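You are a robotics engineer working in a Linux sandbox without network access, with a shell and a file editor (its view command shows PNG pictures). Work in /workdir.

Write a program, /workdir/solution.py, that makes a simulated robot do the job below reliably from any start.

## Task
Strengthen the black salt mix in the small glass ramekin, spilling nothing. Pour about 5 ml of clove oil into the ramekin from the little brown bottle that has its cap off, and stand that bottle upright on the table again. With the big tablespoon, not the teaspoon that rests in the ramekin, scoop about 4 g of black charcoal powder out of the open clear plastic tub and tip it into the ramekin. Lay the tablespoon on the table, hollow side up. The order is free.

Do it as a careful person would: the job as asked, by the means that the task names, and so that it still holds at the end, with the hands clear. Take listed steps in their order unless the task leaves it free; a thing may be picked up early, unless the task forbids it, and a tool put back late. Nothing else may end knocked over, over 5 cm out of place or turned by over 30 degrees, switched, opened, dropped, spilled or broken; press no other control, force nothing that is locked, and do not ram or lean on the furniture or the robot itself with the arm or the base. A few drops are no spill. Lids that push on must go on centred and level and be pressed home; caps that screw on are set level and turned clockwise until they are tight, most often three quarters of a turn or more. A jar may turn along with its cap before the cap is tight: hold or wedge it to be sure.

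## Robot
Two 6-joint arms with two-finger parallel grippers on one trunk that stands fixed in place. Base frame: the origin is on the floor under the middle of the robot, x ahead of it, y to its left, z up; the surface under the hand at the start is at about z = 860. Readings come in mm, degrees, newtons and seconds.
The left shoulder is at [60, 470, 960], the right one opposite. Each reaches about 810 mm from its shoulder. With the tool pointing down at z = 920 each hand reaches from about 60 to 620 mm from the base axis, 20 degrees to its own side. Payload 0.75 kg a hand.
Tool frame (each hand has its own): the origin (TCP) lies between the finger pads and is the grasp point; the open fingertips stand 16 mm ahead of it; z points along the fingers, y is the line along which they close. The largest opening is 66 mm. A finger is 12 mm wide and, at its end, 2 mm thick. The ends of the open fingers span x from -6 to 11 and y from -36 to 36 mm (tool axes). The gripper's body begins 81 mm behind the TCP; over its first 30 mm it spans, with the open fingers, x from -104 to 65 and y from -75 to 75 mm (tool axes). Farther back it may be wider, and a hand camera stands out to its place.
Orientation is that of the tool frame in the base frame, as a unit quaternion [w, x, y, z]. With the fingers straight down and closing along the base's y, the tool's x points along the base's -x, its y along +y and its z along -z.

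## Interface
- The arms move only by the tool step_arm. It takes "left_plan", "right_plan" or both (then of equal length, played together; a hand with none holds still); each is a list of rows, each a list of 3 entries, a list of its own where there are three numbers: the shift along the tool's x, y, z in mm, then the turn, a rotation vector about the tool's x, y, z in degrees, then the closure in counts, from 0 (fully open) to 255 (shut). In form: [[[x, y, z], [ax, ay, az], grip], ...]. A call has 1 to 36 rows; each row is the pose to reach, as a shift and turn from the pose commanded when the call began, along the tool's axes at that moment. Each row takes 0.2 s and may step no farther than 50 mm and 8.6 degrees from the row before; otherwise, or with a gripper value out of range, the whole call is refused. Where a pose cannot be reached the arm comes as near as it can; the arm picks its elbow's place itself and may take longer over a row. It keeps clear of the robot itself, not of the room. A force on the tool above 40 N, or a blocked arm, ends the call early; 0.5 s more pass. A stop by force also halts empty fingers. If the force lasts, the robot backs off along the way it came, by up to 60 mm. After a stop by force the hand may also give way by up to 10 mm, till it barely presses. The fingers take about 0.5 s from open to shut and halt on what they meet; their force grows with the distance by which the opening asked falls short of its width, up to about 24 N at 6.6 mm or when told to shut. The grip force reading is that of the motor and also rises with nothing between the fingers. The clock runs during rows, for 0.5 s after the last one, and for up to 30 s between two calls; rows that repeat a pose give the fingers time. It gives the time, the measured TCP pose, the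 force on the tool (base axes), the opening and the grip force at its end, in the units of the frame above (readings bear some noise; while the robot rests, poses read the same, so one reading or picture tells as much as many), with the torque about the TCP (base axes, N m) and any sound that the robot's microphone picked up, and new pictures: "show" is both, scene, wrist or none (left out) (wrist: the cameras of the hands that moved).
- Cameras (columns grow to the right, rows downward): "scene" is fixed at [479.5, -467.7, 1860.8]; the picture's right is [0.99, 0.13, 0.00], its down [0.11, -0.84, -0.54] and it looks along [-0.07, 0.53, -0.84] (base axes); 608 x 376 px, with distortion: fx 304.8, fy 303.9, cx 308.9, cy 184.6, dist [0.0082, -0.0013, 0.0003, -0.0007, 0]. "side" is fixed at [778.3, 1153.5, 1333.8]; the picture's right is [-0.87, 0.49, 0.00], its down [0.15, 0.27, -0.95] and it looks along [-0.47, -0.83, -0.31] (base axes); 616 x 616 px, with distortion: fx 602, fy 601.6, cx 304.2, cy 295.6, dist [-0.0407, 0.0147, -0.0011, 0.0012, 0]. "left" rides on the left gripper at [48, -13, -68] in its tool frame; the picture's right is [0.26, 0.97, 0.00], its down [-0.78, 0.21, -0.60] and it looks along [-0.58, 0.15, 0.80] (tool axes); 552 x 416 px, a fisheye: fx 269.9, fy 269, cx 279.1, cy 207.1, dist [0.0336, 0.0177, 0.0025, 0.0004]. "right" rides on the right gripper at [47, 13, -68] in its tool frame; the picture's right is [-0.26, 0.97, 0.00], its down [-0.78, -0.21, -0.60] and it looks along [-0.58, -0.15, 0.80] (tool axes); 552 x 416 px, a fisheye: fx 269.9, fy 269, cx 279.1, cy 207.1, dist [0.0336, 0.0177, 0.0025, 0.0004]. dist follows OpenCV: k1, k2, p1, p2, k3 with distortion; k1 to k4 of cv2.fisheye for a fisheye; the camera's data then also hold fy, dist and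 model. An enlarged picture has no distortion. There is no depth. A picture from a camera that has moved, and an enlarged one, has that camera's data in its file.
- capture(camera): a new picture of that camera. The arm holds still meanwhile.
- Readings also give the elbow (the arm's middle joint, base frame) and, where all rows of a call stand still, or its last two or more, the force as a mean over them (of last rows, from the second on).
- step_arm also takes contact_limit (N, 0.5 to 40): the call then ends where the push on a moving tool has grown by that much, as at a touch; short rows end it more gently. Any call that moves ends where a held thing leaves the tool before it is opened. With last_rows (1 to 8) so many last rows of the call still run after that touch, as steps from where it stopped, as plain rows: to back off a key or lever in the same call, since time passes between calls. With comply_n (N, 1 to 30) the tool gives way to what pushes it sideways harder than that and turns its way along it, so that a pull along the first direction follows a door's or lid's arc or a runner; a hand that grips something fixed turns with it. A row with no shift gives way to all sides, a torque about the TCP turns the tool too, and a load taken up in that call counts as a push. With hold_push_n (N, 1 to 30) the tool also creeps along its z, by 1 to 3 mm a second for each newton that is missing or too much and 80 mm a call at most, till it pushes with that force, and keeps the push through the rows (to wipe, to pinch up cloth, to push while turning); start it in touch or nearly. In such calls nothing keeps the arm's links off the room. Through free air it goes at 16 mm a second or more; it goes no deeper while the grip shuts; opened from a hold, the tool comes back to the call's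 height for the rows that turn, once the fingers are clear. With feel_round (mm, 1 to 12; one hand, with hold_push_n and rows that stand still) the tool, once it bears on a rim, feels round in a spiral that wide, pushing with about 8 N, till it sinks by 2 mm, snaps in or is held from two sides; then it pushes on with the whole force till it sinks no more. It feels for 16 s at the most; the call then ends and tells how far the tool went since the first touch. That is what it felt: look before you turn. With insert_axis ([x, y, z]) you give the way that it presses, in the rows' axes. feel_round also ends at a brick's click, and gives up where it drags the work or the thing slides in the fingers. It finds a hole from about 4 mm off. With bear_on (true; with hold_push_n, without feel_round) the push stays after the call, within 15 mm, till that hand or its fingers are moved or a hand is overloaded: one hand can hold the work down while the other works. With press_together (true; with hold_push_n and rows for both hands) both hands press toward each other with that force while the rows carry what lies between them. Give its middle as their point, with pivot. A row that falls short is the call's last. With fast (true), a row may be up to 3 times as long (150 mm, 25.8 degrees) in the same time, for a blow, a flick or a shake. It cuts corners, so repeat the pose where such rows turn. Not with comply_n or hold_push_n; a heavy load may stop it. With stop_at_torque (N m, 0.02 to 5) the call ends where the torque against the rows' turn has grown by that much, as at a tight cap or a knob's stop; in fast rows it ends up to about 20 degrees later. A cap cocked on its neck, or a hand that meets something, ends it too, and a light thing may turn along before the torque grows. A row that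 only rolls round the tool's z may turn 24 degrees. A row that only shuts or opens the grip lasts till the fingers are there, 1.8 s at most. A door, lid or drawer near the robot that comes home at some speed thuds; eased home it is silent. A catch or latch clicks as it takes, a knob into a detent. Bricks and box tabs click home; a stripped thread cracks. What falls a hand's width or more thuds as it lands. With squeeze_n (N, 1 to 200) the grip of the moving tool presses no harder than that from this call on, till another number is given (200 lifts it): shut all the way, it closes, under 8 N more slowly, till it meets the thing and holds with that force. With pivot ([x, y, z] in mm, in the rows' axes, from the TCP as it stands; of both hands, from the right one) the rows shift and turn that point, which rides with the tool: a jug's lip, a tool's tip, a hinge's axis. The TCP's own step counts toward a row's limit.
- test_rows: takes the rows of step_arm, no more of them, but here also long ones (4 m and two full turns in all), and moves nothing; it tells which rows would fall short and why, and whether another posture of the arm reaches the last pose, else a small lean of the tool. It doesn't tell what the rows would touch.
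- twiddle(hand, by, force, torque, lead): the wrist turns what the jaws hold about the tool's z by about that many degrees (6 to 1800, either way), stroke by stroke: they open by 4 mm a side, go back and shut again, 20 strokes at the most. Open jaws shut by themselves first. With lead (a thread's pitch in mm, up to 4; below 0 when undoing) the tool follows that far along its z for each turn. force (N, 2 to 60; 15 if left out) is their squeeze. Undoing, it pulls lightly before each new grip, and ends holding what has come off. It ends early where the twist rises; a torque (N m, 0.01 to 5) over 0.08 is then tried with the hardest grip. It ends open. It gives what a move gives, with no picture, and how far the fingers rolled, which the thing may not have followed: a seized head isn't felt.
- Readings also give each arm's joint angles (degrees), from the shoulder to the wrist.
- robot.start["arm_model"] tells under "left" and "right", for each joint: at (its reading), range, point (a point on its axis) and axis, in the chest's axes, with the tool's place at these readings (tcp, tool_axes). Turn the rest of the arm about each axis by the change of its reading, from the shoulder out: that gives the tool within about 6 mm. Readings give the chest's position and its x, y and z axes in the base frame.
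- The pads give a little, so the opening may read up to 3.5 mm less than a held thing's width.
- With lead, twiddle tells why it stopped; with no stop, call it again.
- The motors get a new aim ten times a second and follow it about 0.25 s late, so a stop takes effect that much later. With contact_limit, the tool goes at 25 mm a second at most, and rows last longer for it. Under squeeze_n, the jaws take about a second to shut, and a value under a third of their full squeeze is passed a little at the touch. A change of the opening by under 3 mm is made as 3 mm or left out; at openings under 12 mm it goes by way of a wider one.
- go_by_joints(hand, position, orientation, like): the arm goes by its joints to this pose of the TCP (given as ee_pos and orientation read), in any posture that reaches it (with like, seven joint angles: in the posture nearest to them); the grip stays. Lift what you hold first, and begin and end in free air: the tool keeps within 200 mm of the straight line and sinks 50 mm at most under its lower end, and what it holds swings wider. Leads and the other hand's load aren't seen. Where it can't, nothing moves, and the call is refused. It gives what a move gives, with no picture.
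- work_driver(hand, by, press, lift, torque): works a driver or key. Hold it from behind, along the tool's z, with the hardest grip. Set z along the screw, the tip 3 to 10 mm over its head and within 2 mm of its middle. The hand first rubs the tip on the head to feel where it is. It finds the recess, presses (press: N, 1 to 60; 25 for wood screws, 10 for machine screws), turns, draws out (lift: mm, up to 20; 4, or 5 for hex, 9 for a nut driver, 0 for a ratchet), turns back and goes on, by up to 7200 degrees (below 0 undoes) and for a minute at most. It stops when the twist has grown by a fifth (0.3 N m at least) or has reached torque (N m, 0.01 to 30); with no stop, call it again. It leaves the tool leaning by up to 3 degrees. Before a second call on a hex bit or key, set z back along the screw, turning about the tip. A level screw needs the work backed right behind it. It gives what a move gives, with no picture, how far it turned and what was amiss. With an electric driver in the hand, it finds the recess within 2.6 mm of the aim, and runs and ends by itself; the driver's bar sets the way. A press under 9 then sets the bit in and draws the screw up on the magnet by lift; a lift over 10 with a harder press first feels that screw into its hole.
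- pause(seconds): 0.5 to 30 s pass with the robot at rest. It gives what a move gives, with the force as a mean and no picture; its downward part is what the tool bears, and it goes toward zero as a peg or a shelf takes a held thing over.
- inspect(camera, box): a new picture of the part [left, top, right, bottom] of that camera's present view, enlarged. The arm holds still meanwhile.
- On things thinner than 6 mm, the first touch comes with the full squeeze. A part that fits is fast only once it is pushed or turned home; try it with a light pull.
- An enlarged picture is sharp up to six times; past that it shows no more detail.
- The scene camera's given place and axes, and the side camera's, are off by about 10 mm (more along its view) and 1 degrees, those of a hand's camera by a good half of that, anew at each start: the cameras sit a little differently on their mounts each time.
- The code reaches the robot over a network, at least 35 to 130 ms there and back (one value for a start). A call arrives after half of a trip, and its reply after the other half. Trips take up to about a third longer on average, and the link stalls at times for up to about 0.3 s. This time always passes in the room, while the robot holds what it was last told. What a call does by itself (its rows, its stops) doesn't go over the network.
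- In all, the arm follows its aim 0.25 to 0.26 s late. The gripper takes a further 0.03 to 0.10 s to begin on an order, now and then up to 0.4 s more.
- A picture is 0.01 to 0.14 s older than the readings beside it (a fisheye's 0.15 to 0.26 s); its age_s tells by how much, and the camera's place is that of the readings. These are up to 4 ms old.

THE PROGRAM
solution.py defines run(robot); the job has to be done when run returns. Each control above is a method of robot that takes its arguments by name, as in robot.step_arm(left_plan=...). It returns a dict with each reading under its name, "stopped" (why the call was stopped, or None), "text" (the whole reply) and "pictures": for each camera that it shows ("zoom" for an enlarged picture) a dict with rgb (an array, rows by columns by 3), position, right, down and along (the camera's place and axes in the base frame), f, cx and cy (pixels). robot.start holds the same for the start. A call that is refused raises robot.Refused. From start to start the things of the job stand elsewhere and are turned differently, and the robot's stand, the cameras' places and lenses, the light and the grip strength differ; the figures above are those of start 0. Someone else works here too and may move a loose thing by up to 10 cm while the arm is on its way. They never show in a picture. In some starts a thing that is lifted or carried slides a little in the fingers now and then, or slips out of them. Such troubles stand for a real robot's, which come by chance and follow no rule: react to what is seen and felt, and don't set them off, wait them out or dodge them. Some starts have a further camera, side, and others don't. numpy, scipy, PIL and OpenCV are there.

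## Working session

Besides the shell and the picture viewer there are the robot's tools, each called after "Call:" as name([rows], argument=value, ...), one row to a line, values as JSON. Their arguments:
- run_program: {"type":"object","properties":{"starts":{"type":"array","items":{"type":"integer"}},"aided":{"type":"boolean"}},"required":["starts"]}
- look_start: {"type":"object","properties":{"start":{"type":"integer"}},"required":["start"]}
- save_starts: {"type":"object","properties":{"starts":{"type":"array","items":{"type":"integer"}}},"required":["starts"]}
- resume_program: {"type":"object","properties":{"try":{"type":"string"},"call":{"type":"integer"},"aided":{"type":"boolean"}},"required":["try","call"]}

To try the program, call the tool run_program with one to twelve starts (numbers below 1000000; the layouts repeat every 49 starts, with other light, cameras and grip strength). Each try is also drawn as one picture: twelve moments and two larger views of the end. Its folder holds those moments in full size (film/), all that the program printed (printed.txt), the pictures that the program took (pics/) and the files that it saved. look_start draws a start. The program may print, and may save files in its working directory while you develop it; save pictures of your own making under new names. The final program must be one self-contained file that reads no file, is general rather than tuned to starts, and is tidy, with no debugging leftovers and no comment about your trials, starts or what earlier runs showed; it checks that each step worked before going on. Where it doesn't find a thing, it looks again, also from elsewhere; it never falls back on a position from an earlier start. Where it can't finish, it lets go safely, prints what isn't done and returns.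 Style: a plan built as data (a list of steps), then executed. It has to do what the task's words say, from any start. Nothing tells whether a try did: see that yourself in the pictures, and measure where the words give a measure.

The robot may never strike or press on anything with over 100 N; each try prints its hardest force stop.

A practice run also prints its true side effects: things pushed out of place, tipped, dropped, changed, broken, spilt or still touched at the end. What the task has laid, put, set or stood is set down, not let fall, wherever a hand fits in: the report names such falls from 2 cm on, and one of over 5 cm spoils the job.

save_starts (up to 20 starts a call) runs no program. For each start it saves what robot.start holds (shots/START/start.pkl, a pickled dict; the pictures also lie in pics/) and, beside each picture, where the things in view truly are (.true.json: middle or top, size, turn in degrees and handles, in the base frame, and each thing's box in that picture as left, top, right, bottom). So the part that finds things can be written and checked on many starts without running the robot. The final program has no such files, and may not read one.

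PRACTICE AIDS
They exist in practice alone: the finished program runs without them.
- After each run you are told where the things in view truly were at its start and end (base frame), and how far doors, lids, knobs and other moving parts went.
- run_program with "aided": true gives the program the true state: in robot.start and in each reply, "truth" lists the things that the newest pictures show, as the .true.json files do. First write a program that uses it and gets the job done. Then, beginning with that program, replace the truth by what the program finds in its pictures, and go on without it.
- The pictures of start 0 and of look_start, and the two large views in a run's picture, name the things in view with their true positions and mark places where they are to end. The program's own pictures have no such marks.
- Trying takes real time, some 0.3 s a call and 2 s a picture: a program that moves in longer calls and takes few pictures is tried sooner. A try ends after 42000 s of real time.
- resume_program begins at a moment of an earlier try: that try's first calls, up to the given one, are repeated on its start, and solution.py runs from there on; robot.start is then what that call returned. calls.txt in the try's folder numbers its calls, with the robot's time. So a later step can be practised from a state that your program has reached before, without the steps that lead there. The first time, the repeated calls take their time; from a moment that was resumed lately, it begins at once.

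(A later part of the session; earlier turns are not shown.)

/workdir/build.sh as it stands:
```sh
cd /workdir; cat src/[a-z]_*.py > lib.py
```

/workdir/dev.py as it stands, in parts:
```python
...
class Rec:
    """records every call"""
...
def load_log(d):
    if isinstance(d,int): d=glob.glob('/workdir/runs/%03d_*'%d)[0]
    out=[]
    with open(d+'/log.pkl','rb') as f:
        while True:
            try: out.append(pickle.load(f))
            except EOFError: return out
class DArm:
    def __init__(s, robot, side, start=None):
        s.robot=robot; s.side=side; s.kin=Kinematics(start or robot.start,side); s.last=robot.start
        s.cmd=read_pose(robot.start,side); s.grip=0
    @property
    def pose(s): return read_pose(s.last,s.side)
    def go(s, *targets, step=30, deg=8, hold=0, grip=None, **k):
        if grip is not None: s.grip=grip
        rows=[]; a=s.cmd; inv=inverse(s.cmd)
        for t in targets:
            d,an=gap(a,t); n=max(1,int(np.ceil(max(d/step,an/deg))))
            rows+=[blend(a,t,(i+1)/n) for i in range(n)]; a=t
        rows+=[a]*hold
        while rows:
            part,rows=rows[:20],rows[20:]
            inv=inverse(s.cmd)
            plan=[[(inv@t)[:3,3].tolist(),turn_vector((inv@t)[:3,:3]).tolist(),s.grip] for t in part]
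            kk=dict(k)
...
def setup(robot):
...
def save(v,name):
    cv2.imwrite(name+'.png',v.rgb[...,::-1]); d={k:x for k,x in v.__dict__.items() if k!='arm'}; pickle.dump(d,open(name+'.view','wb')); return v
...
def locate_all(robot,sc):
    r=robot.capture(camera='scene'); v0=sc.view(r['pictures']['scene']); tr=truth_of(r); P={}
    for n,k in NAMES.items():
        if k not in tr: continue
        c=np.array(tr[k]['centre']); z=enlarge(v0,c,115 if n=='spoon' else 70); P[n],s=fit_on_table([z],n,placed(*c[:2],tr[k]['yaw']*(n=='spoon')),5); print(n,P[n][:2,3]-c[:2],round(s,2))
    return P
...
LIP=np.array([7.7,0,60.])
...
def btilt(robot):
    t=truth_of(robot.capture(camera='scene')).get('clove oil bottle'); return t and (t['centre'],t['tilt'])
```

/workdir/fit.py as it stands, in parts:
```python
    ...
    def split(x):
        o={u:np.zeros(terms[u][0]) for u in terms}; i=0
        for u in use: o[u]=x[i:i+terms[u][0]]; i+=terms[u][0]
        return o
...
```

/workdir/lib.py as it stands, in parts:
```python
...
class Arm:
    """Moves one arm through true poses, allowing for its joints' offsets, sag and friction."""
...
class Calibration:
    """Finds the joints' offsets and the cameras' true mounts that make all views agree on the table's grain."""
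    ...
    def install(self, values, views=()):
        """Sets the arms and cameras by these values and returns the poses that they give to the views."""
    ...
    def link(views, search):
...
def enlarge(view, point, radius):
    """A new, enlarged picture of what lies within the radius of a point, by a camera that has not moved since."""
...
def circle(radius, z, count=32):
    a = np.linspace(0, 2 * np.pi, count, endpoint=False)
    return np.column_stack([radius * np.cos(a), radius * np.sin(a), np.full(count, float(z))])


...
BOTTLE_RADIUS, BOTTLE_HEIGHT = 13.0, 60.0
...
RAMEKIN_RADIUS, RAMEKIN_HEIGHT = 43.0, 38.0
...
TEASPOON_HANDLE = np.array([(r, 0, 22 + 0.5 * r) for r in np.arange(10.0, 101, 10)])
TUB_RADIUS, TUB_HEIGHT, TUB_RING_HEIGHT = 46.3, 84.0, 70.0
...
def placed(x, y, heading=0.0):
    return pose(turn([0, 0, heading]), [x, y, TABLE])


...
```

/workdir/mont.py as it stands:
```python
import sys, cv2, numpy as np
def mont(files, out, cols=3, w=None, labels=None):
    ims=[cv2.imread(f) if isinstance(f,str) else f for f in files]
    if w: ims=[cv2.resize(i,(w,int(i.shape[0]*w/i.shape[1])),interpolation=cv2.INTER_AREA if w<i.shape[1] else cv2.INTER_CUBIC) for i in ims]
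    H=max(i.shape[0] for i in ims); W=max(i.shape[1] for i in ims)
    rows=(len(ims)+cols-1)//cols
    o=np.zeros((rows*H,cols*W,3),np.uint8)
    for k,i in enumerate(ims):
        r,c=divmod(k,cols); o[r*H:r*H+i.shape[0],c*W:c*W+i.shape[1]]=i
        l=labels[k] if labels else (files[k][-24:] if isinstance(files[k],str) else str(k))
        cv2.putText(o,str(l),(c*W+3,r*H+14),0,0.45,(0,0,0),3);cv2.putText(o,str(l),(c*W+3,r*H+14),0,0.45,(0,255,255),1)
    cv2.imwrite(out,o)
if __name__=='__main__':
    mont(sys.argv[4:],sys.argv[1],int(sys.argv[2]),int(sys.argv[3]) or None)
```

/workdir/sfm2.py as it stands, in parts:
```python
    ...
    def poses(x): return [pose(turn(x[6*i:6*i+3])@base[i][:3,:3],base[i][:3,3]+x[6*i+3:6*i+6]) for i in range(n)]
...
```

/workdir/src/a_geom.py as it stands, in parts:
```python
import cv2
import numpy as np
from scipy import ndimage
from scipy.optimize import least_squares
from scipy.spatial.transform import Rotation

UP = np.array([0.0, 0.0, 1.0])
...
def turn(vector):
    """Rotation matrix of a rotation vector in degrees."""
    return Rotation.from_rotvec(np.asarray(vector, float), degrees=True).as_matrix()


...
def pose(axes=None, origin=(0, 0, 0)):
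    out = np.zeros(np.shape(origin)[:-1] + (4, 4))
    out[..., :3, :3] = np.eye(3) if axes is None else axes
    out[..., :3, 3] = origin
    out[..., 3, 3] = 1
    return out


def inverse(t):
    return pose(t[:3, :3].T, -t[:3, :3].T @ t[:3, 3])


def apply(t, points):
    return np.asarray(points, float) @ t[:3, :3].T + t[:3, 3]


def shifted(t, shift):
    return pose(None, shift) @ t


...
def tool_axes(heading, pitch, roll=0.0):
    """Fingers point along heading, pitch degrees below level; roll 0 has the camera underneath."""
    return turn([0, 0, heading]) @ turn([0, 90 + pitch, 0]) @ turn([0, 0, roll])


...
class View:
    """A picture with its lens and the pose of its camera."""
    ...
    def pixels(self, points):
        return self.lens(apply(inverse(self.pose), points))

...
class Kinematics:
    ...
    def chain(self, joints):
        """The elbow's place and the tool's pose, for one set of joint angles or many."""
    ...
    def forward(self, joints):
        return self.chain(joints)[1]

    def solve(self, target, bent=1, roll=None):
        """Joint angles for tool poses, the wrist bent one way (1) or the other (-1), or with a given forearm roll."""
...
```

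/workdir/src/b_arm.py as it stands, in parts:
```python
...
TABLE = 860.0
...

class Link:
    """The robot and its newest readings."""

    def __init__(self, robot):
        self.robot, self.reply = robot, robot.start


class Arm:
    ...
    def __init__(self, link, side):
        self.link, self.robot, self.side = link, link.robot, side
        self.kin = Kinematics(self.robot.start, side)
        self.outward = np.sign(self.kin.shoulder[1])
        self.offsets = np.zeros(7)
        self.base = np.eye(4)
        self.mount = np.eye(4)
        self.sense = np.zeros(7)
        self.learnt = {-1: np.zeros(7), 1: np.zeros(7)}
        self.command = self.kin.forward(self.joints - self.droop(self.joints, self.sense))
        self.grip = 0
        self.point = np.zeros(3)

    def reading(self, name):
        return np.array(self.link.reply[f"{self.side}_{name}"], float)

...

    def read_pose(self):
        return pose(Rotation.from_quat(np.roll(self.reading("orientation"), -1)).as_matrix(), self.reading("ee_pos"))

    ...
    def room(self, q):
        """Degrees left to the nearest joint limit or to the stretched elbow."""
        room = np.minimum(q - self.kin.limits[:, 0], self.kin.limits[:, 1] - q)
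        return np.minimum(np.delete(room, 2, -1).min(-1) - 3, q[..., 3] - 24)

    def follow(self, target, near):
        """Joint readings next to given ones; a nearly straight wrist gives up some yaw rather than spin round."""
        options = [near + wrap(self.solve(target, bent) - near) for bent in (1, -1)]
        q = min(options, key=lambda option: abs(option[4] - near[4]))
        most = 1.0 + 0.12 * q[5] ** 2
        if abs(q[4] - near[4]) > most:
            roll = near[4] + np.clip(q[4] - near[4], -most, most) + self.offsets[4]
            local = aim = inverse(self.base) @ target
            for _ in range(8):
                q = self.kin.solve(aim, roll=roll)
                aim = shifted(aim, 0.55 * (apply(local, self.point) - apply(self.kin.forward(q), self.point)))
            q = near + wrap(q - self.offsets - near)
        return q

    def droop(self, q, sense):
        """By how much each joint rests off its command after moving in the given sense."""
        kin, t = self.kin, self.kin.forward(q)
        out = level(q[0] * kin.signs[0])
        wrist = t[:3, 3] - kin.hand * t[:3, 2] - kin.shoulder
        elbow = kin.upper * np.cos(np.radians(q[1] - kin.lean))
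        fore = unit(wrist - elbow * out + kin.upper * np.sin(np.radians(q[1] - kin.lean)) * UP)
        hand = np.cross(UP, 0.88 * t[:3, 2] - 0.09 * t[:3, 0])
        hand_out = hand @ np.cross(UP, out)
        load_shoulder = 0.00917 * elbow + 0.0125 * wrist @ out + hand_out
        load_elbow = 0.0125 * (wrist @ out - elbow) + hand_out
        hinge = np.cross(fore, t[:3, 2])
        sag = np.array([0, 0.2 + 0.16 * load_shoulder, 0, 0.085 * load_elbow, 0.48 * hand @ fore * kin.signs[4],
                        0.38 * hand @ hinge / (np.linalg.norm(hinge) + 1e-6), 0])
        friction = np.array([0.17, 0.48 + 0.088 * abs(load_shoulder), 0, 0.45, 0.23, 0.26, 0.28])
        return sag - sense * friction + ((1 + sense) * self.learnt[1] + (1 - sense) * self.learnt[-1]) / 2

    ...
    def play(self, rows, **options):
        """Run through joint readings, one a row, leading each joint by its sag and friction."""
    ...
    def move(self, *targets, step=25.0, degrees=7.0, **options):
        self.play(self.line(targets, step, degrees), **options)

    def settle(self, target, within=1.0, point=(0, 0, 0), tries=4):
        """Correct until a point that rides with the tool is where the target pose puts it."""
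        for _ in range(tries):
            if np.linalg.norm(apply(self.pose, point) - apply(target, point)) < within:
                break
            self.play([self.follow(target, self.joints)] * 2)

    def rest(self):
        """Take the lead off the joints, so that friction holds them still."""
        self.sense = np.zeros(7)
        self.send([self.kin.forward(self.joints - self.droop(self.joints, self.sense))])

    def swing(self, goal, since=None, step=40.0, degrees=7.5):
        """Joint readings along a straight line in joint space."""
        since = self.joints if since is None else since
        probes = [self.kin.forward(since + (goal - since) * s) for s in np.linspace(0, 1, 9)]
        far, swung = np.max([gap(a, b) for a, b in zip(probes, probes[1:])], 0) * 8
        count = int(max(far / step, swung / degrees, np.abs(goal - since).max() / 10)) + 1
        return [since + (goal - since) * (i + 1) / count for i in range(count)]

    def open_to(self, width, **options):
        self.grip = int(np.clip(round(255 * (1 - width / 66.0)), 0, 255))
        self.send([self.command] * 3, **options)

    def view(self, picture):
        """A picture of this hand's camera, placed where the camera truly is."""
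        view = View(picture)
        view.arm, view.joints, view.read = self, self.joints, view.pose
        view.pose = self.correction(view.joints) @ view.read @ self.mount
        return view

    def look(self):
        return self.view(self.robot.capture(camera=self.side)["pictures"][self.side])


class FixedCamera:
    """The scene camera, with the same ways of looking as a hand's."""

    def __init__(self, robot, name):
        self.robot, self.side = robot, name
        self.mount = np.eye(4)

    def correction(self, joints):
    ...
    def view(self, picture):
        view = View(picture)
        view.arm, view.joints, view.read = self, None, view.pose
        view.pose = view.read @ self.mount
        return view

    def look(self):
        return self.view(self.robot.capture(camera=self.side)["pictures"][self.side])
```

View /workdir/v/a.jpg

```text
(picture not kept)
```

```bash
cd /workdir
cat > t.py <<'EOF'
from dev import *
lg=load_log(int(sys.argv[1])); side=sys.argv[2]
for i,(n,k,r) in enumerate(lg):
    if n=='step_arm' and side+'_plan' in k: print(i,len(k[side+'_plan']),r['time'],r[side+'_joint angles'],r[side+'_wrist_force'],r['stopped'] or '',[l for l in r['text'].split('\n') if not l.startswith(('left_','right_','time','chest'))])
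EOF
python t.py 15 left
```

```text
2 8 4.8 [-1.0, -25.2, 0.0, 99.3, 0.3, 106.3, -0.7] [11.0, 1.3, 8.3]  ["left joints allow a turn about the tool's z of: [170.0, -170.0]"]
8 3 6.4 [-0.7, -25.3, 0.0, 99.4, 0.3, 106.5, -0.5] [10.1, 1.3, 6.1]  ["left joints allow a turn about the tool's z of: [170.0, -170.0]"]
9 10 9.0 [16.4, 4.1, 0.0, 116.4, 16.0, 8.6, -13.3] [-13.5, 2.9, 0.0]  ["left joints allow a turn about the tool's z of: [160.0, -190.0]"]
10 3 10.1 [17.6, 13.3, 0.0, 118.7, 16.8, -2.5, -13.5] [3.7, 1.2, 6.0]  ["left joints allow a turn about the tool's z of: [180.0, -200.0]"]
11 7 12.1 [17.0, 23.3, 0.0, 110.8, -7.6, -5.6, 10.9] [-14.5, 3.5, 4.0]  ["left joints allow a turn about the tool's z of: [190.0, -170.0]"]
12 2 13.2 [16.5, 23.2, 0.0, 110.9, -17.5, -5.9, 19.9] [17.6, -5.4, -7.2]  ["left joints allow a turn about the tool's z of: [200.0, -160.0]"]
13 2 14.1 [16.7, 23.1, 0.0, 111.0, -18.6, -6.0, 21.1] [9.6, -3.4, -8.0]  ["left joints allow a turn about the tool's z of: [200.0, -160.0]"]
14 2 15.1 [16.7, 23.1, 0.0, 111.0, -18.8, -6.0, 21.2] [8.4, -3.2, -8.4]  ["left joints allow a turn about the tool's z of: [200.0, -160.0]"]
15 2 16.1 [16.7, 23.1, 0.0, 111.0, -18.8, -6.0, 21.2] [7.4, -2.7, -7.3]  ["left joints allow a turn about the tool's z of: [200.0, -160.0]"]
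16 1 16.8 [16.7, 23.1, 0.0, 111.0, -18.5, -6.0, 20.9] [4.3, 0.0, -1.7]  ["left joints allow a turn about the tool's z of: [200.0, -160.0]"]
17 3 18.2 [16.7, 23.1, 0.0, 111.0, -18.1, -5.9, 20.6] [-0.6, 2.2, -0.6]  ["left joints allow a turn about the tool's z of: [200.0, -160.0]"]
18 3 19.4 [16.7, 23.1, 0.0, 111.0, -18.1, -5.9, 20.6] [-0.1, 2.3, 0.3]  ["left joints allow a turn about the tool's z of: [200.0, -160.0]"]
19 4 20.8 [17.1, 20.7, 0.0, 110.3, -26.1, -2.1, 29.0] [0.8, 3.5, -8.5]  ["left joints allow a turn about the tool's z of: [230.0, -160.0]"]
20 5 22.5 [32.6, 22.5, 0.0, 104.0, -57.4, 10.6, 70.4] [-10.1, 10.5, 4.5]  ["left joints allow a turn about the tool's z of: [250.0, -110.0]"]
21 1 23.3 [32.6, 22.5, 0.0, 103.9, -55.0, 10.7, 68.2] [-6.2, 4.1, -0.4]  ["left joints allow a turn about the tool's z of: [240.0, -110.0]"]
28 15 31.7 [43.3, 32.1, 0.0, 100.2, -90.6, 50.9, 84.4] [-11.6, 11.5, 4.2]  ["left joints allow a turn about the tool's z of: [260.0, -90.0]"]
32 7 33.9 [45.6, 38.6, 0.0, 96.6, -99.3, 68.6, 82.5] [-11.1, 11.4, 15.8]  ["left joints allow a turn about the tool's z of: [250.0, -90.0]"]
36 8 36.3 [45.7, 40.3, 0.0, 95.7, -102.6, 73.4, 82.1] [-5.6, 7.4, 16.5]  ["left joints allow a turn about the tool's z of: [250.0, -90.0]"]
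40 7 38.5 [45.7, 41.1, 0.0, 95.3, -104.5, 76.4, 81.7] [5.1, -2.3, 19.2]  ["left joints allow a turn about the tool's z of: [250.0, -90.0]"]
44 8 40.8 [45.7, 42.1, 0.0, 95.0, -106.6, 79.9, 81.2] [-6.7, 8.8, 24.8]  ["left joints allow a turn about the tool's z of: [250.0, -90.0]"]
48 9 43.4 [45.6, 43.4, 0.0, 94.0, -109.0, 82.9, 79.1] [-12.8, 11.5, 25.2]  ["left joints allow a turn about the tool's z of: [250.0, -90.0]"]
52 9 46.0 [45.1, 44.2, 0.0, 93.9, -111.5, 85.6, 78.4] [-0.7, 0.4, 28.0]  ["left joints allow a turn about the tool's z of: [250.0, -100.0]"]
56 9 48.6 [44.7, 45.1, 0.0, 93.8, -114.3, 88.6, 77.6] [-4.6, 5.2, 30.5]  ["left joints allow a turn about the tool's z of: [240.0, -100.0]"]
60 10 51.4 [44.2, 46.2, 0.0, 93.5, -117.1, 91.4, 76.1] [-3.1, 4.0, 32.1]  ["left joints allow a turn about the tool's z of: [240.0, -100.0]"]
64 14 55.0 [33.2, 22.7, 0.0, 105.5, -81.0, 10.8, 93.6] [12.7, -9.8, -9.6]  ["left joints allow a turn about the tool's z of: [270.0, -80.0]"]
```

```bash
cd /workdir
python - <<'EOF'
s=open('/workdir/src/a_geom.py').read()
s=s.replace('''def apply(t, points):
    return np.asarray(points, float) @ t[:3, :3].T + t[:3, 3]
''','''def apply(t, points):
    """Points moved by one pose, or a list of points moved by each of many poses."""
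    return np.asarray(points, float) @ np.swapaxes(t[..., :3, :3], -1, -2) + (t[:3, 3] if t.ndim == 2 else t[..., None, :3, 3])
''')
open('/workdir/src/a_geom.py','w').write(s)
s=open('/workdir/src/b_arm.py').read()
s=s.replace('''class Link:''','''# The hand as balls (x, y, z, radius) in the tool's axes; a finger's y counts from its pad.
FINGER = np.array([(2, 1, 11.5, 5), (0, 4, 0, 9), (-9, 9, -15, 9), (6, 9, -15, 9), (-14, 13, -30, 11), (8, 13, -30, 11),
                   (-19, 17, -47, 14), (16, 17, -47, 14), (0, 15, -65, 22)])
PALM = np.array([(x, y, -88, 17) for x in (-20, 7) for y in range(-63, 64, 21)]
                + [(33, 17, -84, 18), (49, 17, -83, 18), (-12, 0, -118, 34), (-58, 0, -118, 30), (-96, 0, -118, 32)], float)
WRIST = np.array([(0, 0, -155, 43), (0, 0, -195, 46)], float)


class Link:''')
s=s.replace('''    def droop(self''','''    def balls(self, q, width, load=()):
        """Centres and radii of balls that fill the load, the hand and the arm at these joint readings."""
        finger = FINGER + [0, width / 2, 0, 0]
        hand = np.vstack([np.reshape(load, (-1, 4)), finger, finger * [1, -1, 1, 1], PALM * [1, -self.outward, 1, 1], WRIST])
        elbow, tool = self.kin.chain(q + self.offsets)
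        elbow, wrist = elbow[..., None, :], apply(tool, [(0, 0, -self.kin.hand)])
        share = np.linspace(1 / 7, 1, 7)[:, None]
        centres = [apply(tool, hand[:, :3]), wrist + share * (elbow - wrist), elbow + share * (self.kin.shoulder - elbow)]
        return apply(self.base, np.concatenate(centres, -2)), np.r_[hand[:, 3], [38] * 7, [48] * 7]

    def droop(self''')
open('/workdir/src/b_arm.py','w').write(s)
EOF
sh build.sh; cat > t2.py <<'EOF'
from dev import *
from mont import mont
class FR:
    def __init__(s,st): s.start=st
def arms_of(lg):
    robot=FR(lg[0][2]); link=Link(robot); arms=[Arm(link,s) for s in('right','left')]; sc=FixedCamera(robot,'scene'); cal=Calibration(arms,sc)
    cal.install(pickle.load(open('/workdir/cal/%d_%d.pkl'%tuple(robot.start['pictures']['scene']['position'][:2]*10),'rb'))); return link,arms,sc
if __name__=='__main__':
    ims=[]
    for n in (0,8,2):
        s=pickle.load(open(f'shots/{n}/start.pkl','rb')); link,arms,sc=arms_of([(0,0,s)])
        for c in ('scene','side'):
            v=sc.view(s['pictures'][c]) if c=='scene' else View(s['pictures'][c]); im=cv2.resize(v.rgb[...,::-1],None,fx=2,fy=2)
            for a in arms:
                C,r=a.balls(a.joints,66)
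                for c_,r_ in zip(C,r):
                    cv2.circle(im,tuple((2*v.pixels(c_)).astype(int).tolist()),int(2*r_*v.focal[0]/apply(inverse(v.pose),c_)[2]),(0,255,0),1)
            ims.append(im)
    mont(ims[0::2]+ims[1::2],'v/a.jpg',3,560)
EOF
python t2.py
```

```text
(no output)
```

View /workdir/v/a.jpg

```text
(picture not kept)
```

```bash
cd /workdir && python - <<'EOF'
s=open('src/b_arm.py').read()
s=s.replace("        self.point = np.zeros(3)\n","").replace("aim = shifted(aim, 0.55 * (apply(local, self.point) - apply(self.kin.forward(q), self.point)))","aim = shifted(aim, 0.7 * (local - self.kin.forward(q))[:3, 3])").replace("for _ in range(8):\n                q = self.kin","for _ in range(5):\n                q = self.kin")
s=s.replace('''        centres = [apply(tool, hand[:, :3]), wrist + share * (elbow - wrist), elbow + share * (self.kin.shoulder - elbow)]''','''        corner = wrist + 1.2 * (elbow - wrist)
        centres = [apply(tool, hand[:, :3]), wrist + share * (corner - wrist), corner + share * (self.kin.shoulder - corner)]''').replace("[38] * 7, [48] * 7","[42] * 7, [50] * 7")
open('src/b_arm.py','w').write(s)
s=open('src/a_geom.py').read()
s=s.replace("import cv2\n","import heapq\n\nimport cv2\n",1).replace("from scipy.spatial.transform","from scipy.spatial.distance import cdist\nfrom scipy.spatial.transform")
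open('src/a_geom.py','w').write(s)
EOF
cat > src/f_plan.py <<'EOF'


# ---------------------------------------------------------------- keeping clear of things

# Each thing as upright posts (x, y, radius, height) where it stands, and as balls (x, y, z, radius) when carried.
POSTS = {
    "tub": [(0, 0, TUB_RADIUS, TUB_HEIGHT)],
    "ramekin": [(0, 0, RAMEKIN_RADIUS, RAMEKIN_HEIGHT)],
    "teaspoon": [(x, 0, 8, z + 2) for x, _, z in TEASPOON_HANDLE[2:]],
    "bottle": [(0, 0, BOTTLE_RADIUS, BOTTLE_HEIGHT)],
    "spoon": [(x, 0, 12, 15 + 0.12 * x) for x in range(-90, 40, 20)] + [(56, 0, 23, 15), (78, 0, 23, 15)],
}
BALLS = {
    "bottle": np.array([(0, 0, 9, 15), (0, 0, 21, 14), (0, 0, 33, 14), (0, 0, 47, 9), (0, 0, 55, 9)], float),
    "spoon": np.array([(x, 0, 14 + 0.15 * x, 7) for x in range(-30, 40, 13)]
                      + [(x, y, 9, 12) for x in (52, 68, 82) for y in (-10, 10)] + [(92, 0, 11, 9)], float),
}
LEAST_CLEARANCE, AMPLE_CLEARANCE = 5.0, 25.0


def carried(name, in_hand):
    return np.c_[apply(in_hand, BALLS[name][:, :3]), BALLS[name][:, 3]]


def post_distance(points, posts):
    """How far each point is from the nearest of some upright posts."""
    flat = points.reshape(-1, 3)
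    if len(posts) == 0:
        return np.full(points.shape[:-1], 1e3)
    aside, above = cdist(flat[:, :2], posts[:, :2]) - posts[:, 2], flat[:, 2:] - TABLE - posts[:, 3]
    apart = np.hypot(np.maximum(aside, 0), np.maximum(above, 0)) + np.minimum(np.maximum(aside, above), 0)
    return apart.min(1).reshape(points.shape[:-1])


def ball_distance(points, centres, radii):
    radii = np.broadcast_to(radii, centres.shape[:-1]).ravel()
    return (cdist(points.reshape(-1, 3), centres.reshape(-1, 3)) - radii).min(1).reshape(points.shape[:-1])


class Workspace:
    """Where the things stand, and ways for an arm that keep clear of them and of the other arm."""

    def __init__(self, arms):
        self.arms = arms
        self.places = {}
        self.clutter = np.zeros((0, 4))

    def other(self, arm):
        return self.arms[arm is self.arms[0]]

    def posts(self, without=()):
        parts = [self.clutter]
        for name, place in self.places.items():
            if name not in without:
                posts = np.array(POSTS[name], float)
                parts.append(np.c_[apply(place, posts[:, :3] * [1, 1, 0])[:, :2], posts[:, 2:]])
        return np.vstack(parts)

    def clearance(self, arm, rows, load=(), touch=(), width=None, other_rows=None):
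        """The least gap at each row; the load, or else the fingers, may touch what is named."""
        other = self.other(arm)
        centres, radii = arm.balls(np.array(rows), arm.reading("width") if width is None else width, load)
        theirs = other.balls(other.joints if other_rows is None else other_rows, other.reading("width"))
        front = len(load) or 2 * len(FINGER)
        above = centres[..., 2] - TABLE
        above[:, :front] += 1e3 * ("table" in touch)
        things = np.c_[post_distance(centres[:, :front], self.posts(touch)), post_distance(centres[:, front:], self.posts())]
        gaps = np.minimum(np.minimum(above, things), ball_distance(centres, *theirs) - 15) - radii
        hand, limbs = slice(0, -16), slice(-13, None)
        own = np.linalg.norm(centres[:, hand, None] - centres[:, None, limbs], axis=-1) - radii[hand, None] - radii[limbs]
        return np.minimum(gaps.min(1), own.min((1, 2)) + 15)

    def choose(self, arm, options, **bulk):
        """Yields (what, joint readings) for each (cost, what, tool poses) that the arm can run through, the best first."""
        queue, poses = [], np.array([option[2] for option in options])
        for bent in (1, -1):
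            rows = arm.solve(poses, bent)
            room = np.minimum(arm.room(rows), np.abs(rows[..., 5]) - 11).min(1)
            smooth = np.abs(np.diff(rows, axis=1)).max((1, 2), initial=0) < 80
            for k in np.flatnonzero(smooth & (room > 0)):
                cost = options[k][0] + (1 - min(room[k] / 15, 1)) ** 2 + np.abs(rows[k, 0] - arm.joints).sum() / 1500
                queue.append((cost, len(queue), False, options[k][1], rows[k]))
        heapq.heapify(queue)
        while queue:
            cost, order, checked, what, rows = heapq.heappop(queue)
            if checked:
                yield what, rows
                continue
            least = self.clearance(arm, rows, **bulk).min()
            if least > LEAST_CLEARANCE:
                heapq.heappush(queue, (cost + 2 * (1 - min(least / AMPLE_CLEARANCE, 1)) ** 2, order, True, what, rows))

    def is_free(self, arm, rows, **bulk):
        """Whether a way keeps ample clearance, except near its ends."""
        gaps = self.clearance(arm, rows, **bulk)
        tools = arm.forward(np.array(rows))[:, :3, 3]
        needed = [gaps[k] + 0.15 * np.linalg.norm(tools - tools[k], axis=1) for k in (0, -1)]
        return (gaps > np.minimum(np.minimum(*needed), AMPLE_CLEARANCE) - 3).all()

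    def route(self, arm, goal, since=None, **bulk):
        """Rows of a free way through joint space, or None."""
        since = arm.joints if since is None else since
        random = np.random.default_rng(0)
        for trial in range(250):
            detour = random.uniform([-20, -70, 0, -40, -20, -35, -20], [20, 0, 0, 25, 20, 35, 20], (2, 7))
            shares = random.uniform([0, 0.5], [0.5, 1])[:, None]
            stops = [since, *(since + shares * (goal - since) + min(trial / 50, 1) * detour), goal]
            if trial and arm.room(np.array(stops[1:3])).min() < 0:
                continue
            rows = [q for a, b in zip(stops, stops[1:]) for q in arm.swing(b, a)]
            if self.is_free(arm, [since] + rows, **bulk):
                return rows
        return None

    def carry(self, arm, goal, since=None, step=20.0, **bulk):
        """Rows of a free way on which the tool turns no more than it has to, or None."""
        since = arm.joints if since is None else since
        ends = [arm.forward(since), arm.forward(goal)]
        for lift in (0, 30, 70, 120, 180):
            top = max(end[2, 3] for end in ends) + lift
            try:
                rows = arm.line([shifted(end, (top - end[2, 3]) * UP) for end in ends] + ends[1:], step, step / 4, since)
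            except Trouble:
                continue
            if np.abs(rows[-1] - goal).max() < 25 and self.is_free(arm, [since] + rows, **bulk):
                return rows + arm.swing(goal, rows[-1])
        return None

    def viewpoints(self, arm, target, angles, other_rows=None):
        """Yields joint readings from which a hand's camera sees a point along one of the (cost, heading, dip) angles."""
        other = self.other(arm)
        theirs = other.balls(other.joints if other_rows is None else other_rows[-1], other.reading("width"))
        posts = self.posts()
        posts = posts[np.linalg.norm(posts[:, :2] - target[:2], axis=1) > posts[:, 2] + 5]
        options = []
        for cost, heading, dip in angles:
            sight = tool_axes(heading, dip)[:, 2]
            for distance in (170, 220, 290, 380):
                line = target - np.outer(np.arange(35, distance, 8), sight)
                if min(ball_distance(line, *theirs).min(), post_distance(line, posts).min()) < 14:
                    continue
                for rise, aside, roll in CAMERA_TURNS:
                    axes = turn(sight * roll) @ tool_axes(heading + aside, dip + 36 - rise)
                    tool = pose(axes, target - distance * sight - axes @ arm.camera[:3, 3])
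                    options.append((cost + distance / 400 + abs(roll) / 900 + abs(aside) / 200, heading, [tool]))
        if options:
            for _, rows in self.choose(arm, options, other_rows=other_rows):
                yield rows[0]


# Degrees by which the point looked at lies above and beside the picture's middle, and the roll about the line of sight.
CAMERA_TURNS = [(rise, aside, roll) for rise, aside in ((14, 0), (22, 0), (24, 22), (24, -22))
                for roll in (0, 45, -45, 90, -90, 135, -135, 180)]
EOF
python - <<'EOF'
s=open('/workdir/src/b_arm.py').read()
s=s.replace('''        self.grip = 0
''','''        self.grip = 0
        self.lens = self.robot.start["pictures"][side]
        self.seat = inverse(self.read_pose()) @ View(self.lens).pose
''',1).replace('''    def read_pose(self):''','''    @property
    def camera(self):
        """The pose of the hand's camera in the tool's axes."""
        return self.seat @ self.mount

    def read_pose(self):''').replace('''    def look(self):
        return self.view(self.robot.capture(camera=self.side)["pictures"][self.side])


class Fixed''','''    def look(self):
        return self.view(self.robot.capture(camera=self.side)["pictures"][self.side])

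    def outlook(self):
        """The camera's present field of view, without taking a picture."""
        view = self.view(self.lens)
        view.pose = self.pose @ self.camera
        return view


class Fixed''')
s+='''
    def outlook(self):
        return self.view(self.robot.start["pictures"][self.side])
'''
open('/workdir/src/b_arm.py','w').write(s)
EOF
sh build.sh
cat > solution.py <<'EOF'
import sys; sys.path.insert(0,'/workdir')
from dev import *
import time
def run(robot):
    robot=Rec(robot); sys.stdout=open('out.txt','w',1)
    R,L,sc=setup(robot); P=locate_all(robot,sc); W=Workspace([R,L]); W.places=dict(P); W.places['teaspoon']=placed(*P['ramekin'][:2,3],74)
    B=P['bottle']; opts=[]
    for h in range(-90,60,10):
        for g in (38,):
            t=pose(tool_axes(h,g),B[:3,3]+20*UP); opts.append((0,(h,t),[t@pose(None,[0,0,-d]) for d in(70,35,0)]))
    L.open_to(60); (h,t),rows=next(W.choose(L,opts,touch=('bottle','table'))); print(h,rows)
    L.play(W.route(L,rows[0])); L.rest(); save(L.look(),'pre'); L.move(t,step=8); L.settle(t); L.rest(); save(L.look(),'at'); L.open_to(0); L.open_to(0); print(L.pose[:3,3]-t[:3,3])
    H=inverse(L.pose)@placed(*B[:2,3],h); del W.places['bottle']; load=carried('bottle',H)
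    L.move(shifted(L.pose,[0,0,20]),step=5)
    spot=np.array([540,230,TABLE])
    def at(h,sp,t):
        Rm=turn([0,0,h])@turn([0,t,0]); return pose(Rm,spot+np.interp(t,[0,60],[85,55])*UP-Rm@LIP)@pose(turn([0,0,sp]))@inverse(H)
    opts=[(0,(h,sp),[at(h,sp,t) for t in range(0,111,10)]) for h in range(30,90,10) for sp in range(-90,-30,10)]
    for (h,sp),rows in W.choose(L,opts,load=load):
        way=W.carry(L,rows[0],load=load)
        if way: break
    print(h,sp,rows); L.play(way); L.rest(); t0=time.time()
    q=next(W.viewpoints(R,spot+30*UP,[(abs(np.cos(np.radians(a-h))),a,d) for a in range(0,160,15) for d in(10,20)],other_rows=rows[:10])); print(q,time.time()-t0)
    R.play(W.route(R,q)); R.rest()
    def see(n):
        Bp=L.pose@H; c=apply(Bp,[0,0,40]); V=[enlarge(R.outlook(),spot+35*UP,60),L.look()]
        for i,v in enumerate(V): v.S=Bp; save(v,n+'_%d'%i)
        print(n,robot.n,'tilt %.1f'%np.degrees(np.arccos(Bp[2,2])),btilt(robot),L.link.reply['time'],L.link.reply.get('sound'))
    see('t00')
    for t in (60,76,80,84,88,92,96):
        L.move(at(h,sp,t),degrees=3 if t<65 else 1); see('t%d'%t)
    robot.pause(seconds=3); see('t96b'); robot.pause(seconds=8); see('t96c')
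    L.move(at(h,sp,60),at(h,sp,0)); see('tend')
EOF
```

```text
(no output)
```

Call:
run_program(starts=[8], aided=true)

```text
start 8: the program ran to its end; ended at 71 s after 68 calls; force stops 0; side effects: spilled 6 ml or g; oil clove is still touched; something was spilt; picture: runs/016_start8/film.png
truly, at the start (base frame, mm): clove oil bottle middle [576.0, 297.0, 890.0], turned -154.0 degrees; glass ramekin middle [500.0, 54.0, 879.0], turned -90.0 degrees; oak table top [712.0, -186.0, 860.0], turned -89.0 degrees; tablespoon middle [521.0, -372.0, 869.0], turned -60.0 degrees; charcoal tub middle [399.0, -159.0, 902.0], turned -87.0 degrees; teaspoon middle [512.0, 90.0, 897.0], turned -106.0 degrees
truly, at the end (base frame, mm): clove oil bottle middle [534.0, 223.0, 915.0], turned -65.0 degrees; glass ramekin middle [500.0, 54.0, 879.0], turned -90.0 degrees; oak table top [712.0, -186.0, 860.0], turned -89.0 degrees; tablespoon middle [521.0, -372.0, 869.0], turned -60.0 degrees; charcoal tub middle [399.0, -159.0, 902.0], turned -87.0 degrees; teaspoon middle [512.0, 90.0, 897.0], turned -106.0 degrees; salt drum lid middle [796.0, -86.0, 996.0], turned -102.0 degrees; salt drum middle [796.0, -86.0, 928.0], turned -102.0 degrees; cauldron handle middle [755.0, -288.0, 993.0], turned to -0.0 degrees (shut 0.0, open 207.0); grinder head middle [965.0, 58.0, 976.0], turned to 0.0 degrees (shut 0.0, open 360.0); pepper grinder middle [965.0, 58.0, 910.0], turned -102.0 degrees; grinder cap middle [953.0, -10.0, 865.0], turned -90.0 degrees; iron cauldron middle [796.0, -325.0, 943.0], turned -132.0 degrees; cauldron lid middle [796.0, -325.0, 1040.0], turned -78.0 degrees
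truly, parts that move: cauldron handle turns from 0 (shut) to 207 (open) degrees: -0 at the start, -0 to -0 on the way, -0 at the end; grinder head turns from 0 (shut) to 360 (open) degrees: 0 at the start, 0 to 0 on the way, 0 at the end
```

```bash
cd /workdir && cat runs/016_start8/out.txt | grep -v '^ \['; cd runs/016_start8; python ../../mont.py ../../v/a.jpg 5 320 t{00,76,80,84,88,92,96,96b,96c,end}_0.png;  python ../../mont.py ../../v/b.jpg 3 533 pre.png at.png t{76,88,96,end}_1.png; python -c "
import cv2,numpy as np
cv2.imwrite('../../v/a.jpg',np.vstack([cv2.imread('../../v/a.jpg')[:,:1599],cv2.imread('../../v/b.jpg')]))"
```

```text
tub [1.53 0.69] 0.6
ramekin [ 1.13 -0.07] 0.49
bottle [ 0.98 -0.21] 0.56
spoon [ 2.46 -0.69] 0.58
-70 [[  -4.62   26.9     0.     94.26   64.29   59.92 -106.39]
[ 0.91 -1.41  2.37]
60 -40 [[ 41.3   28.36  -0.    95.47 -64.08  50.19 106.94]
[  32.66   56.26    0.     40.57 -106.79  -48.33    0.63] 0.04704594612121582
t00 27 tilt 0.5 ([535.0, 223.0, 915.0], 1) 36.9 None
t60 31 tilt 60.1 ([524.0, 206.0, 903.0], 60) 41.7 None
t76 35 tilt 75.8 ([523.0, 204.0, 915.0], 76) 45.7 None
t80 39 tilt 80.0 ([523.0, 204.0, 916.0], 80) 47.5 None
t84 43 tilt 83.8 ([523.0, 204.0, 920.0], 84) 49.0 None
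t88 47 tilt 88.0 ([524.0, 206.0, 921.0], 88) 50.8 None
t92 51 tilt 92.1 ([524.0, 205.0, 923.0], 92) 52.4 None
t96 55 tilt 95.9 ([525.0, 206.0, 925.0], 96) 53.9 None
t96b 59 tilt 95.9 ([525.0, 206.0, 926.0], 96) 53.9 None
t96c 63 tilt 95.9 ([527.0, 206.0, 926.0], 96) 53.9 None
tend 67 tilt 1.0 ([534.0, 223.0, 915.0], 1) 70.3 None
```

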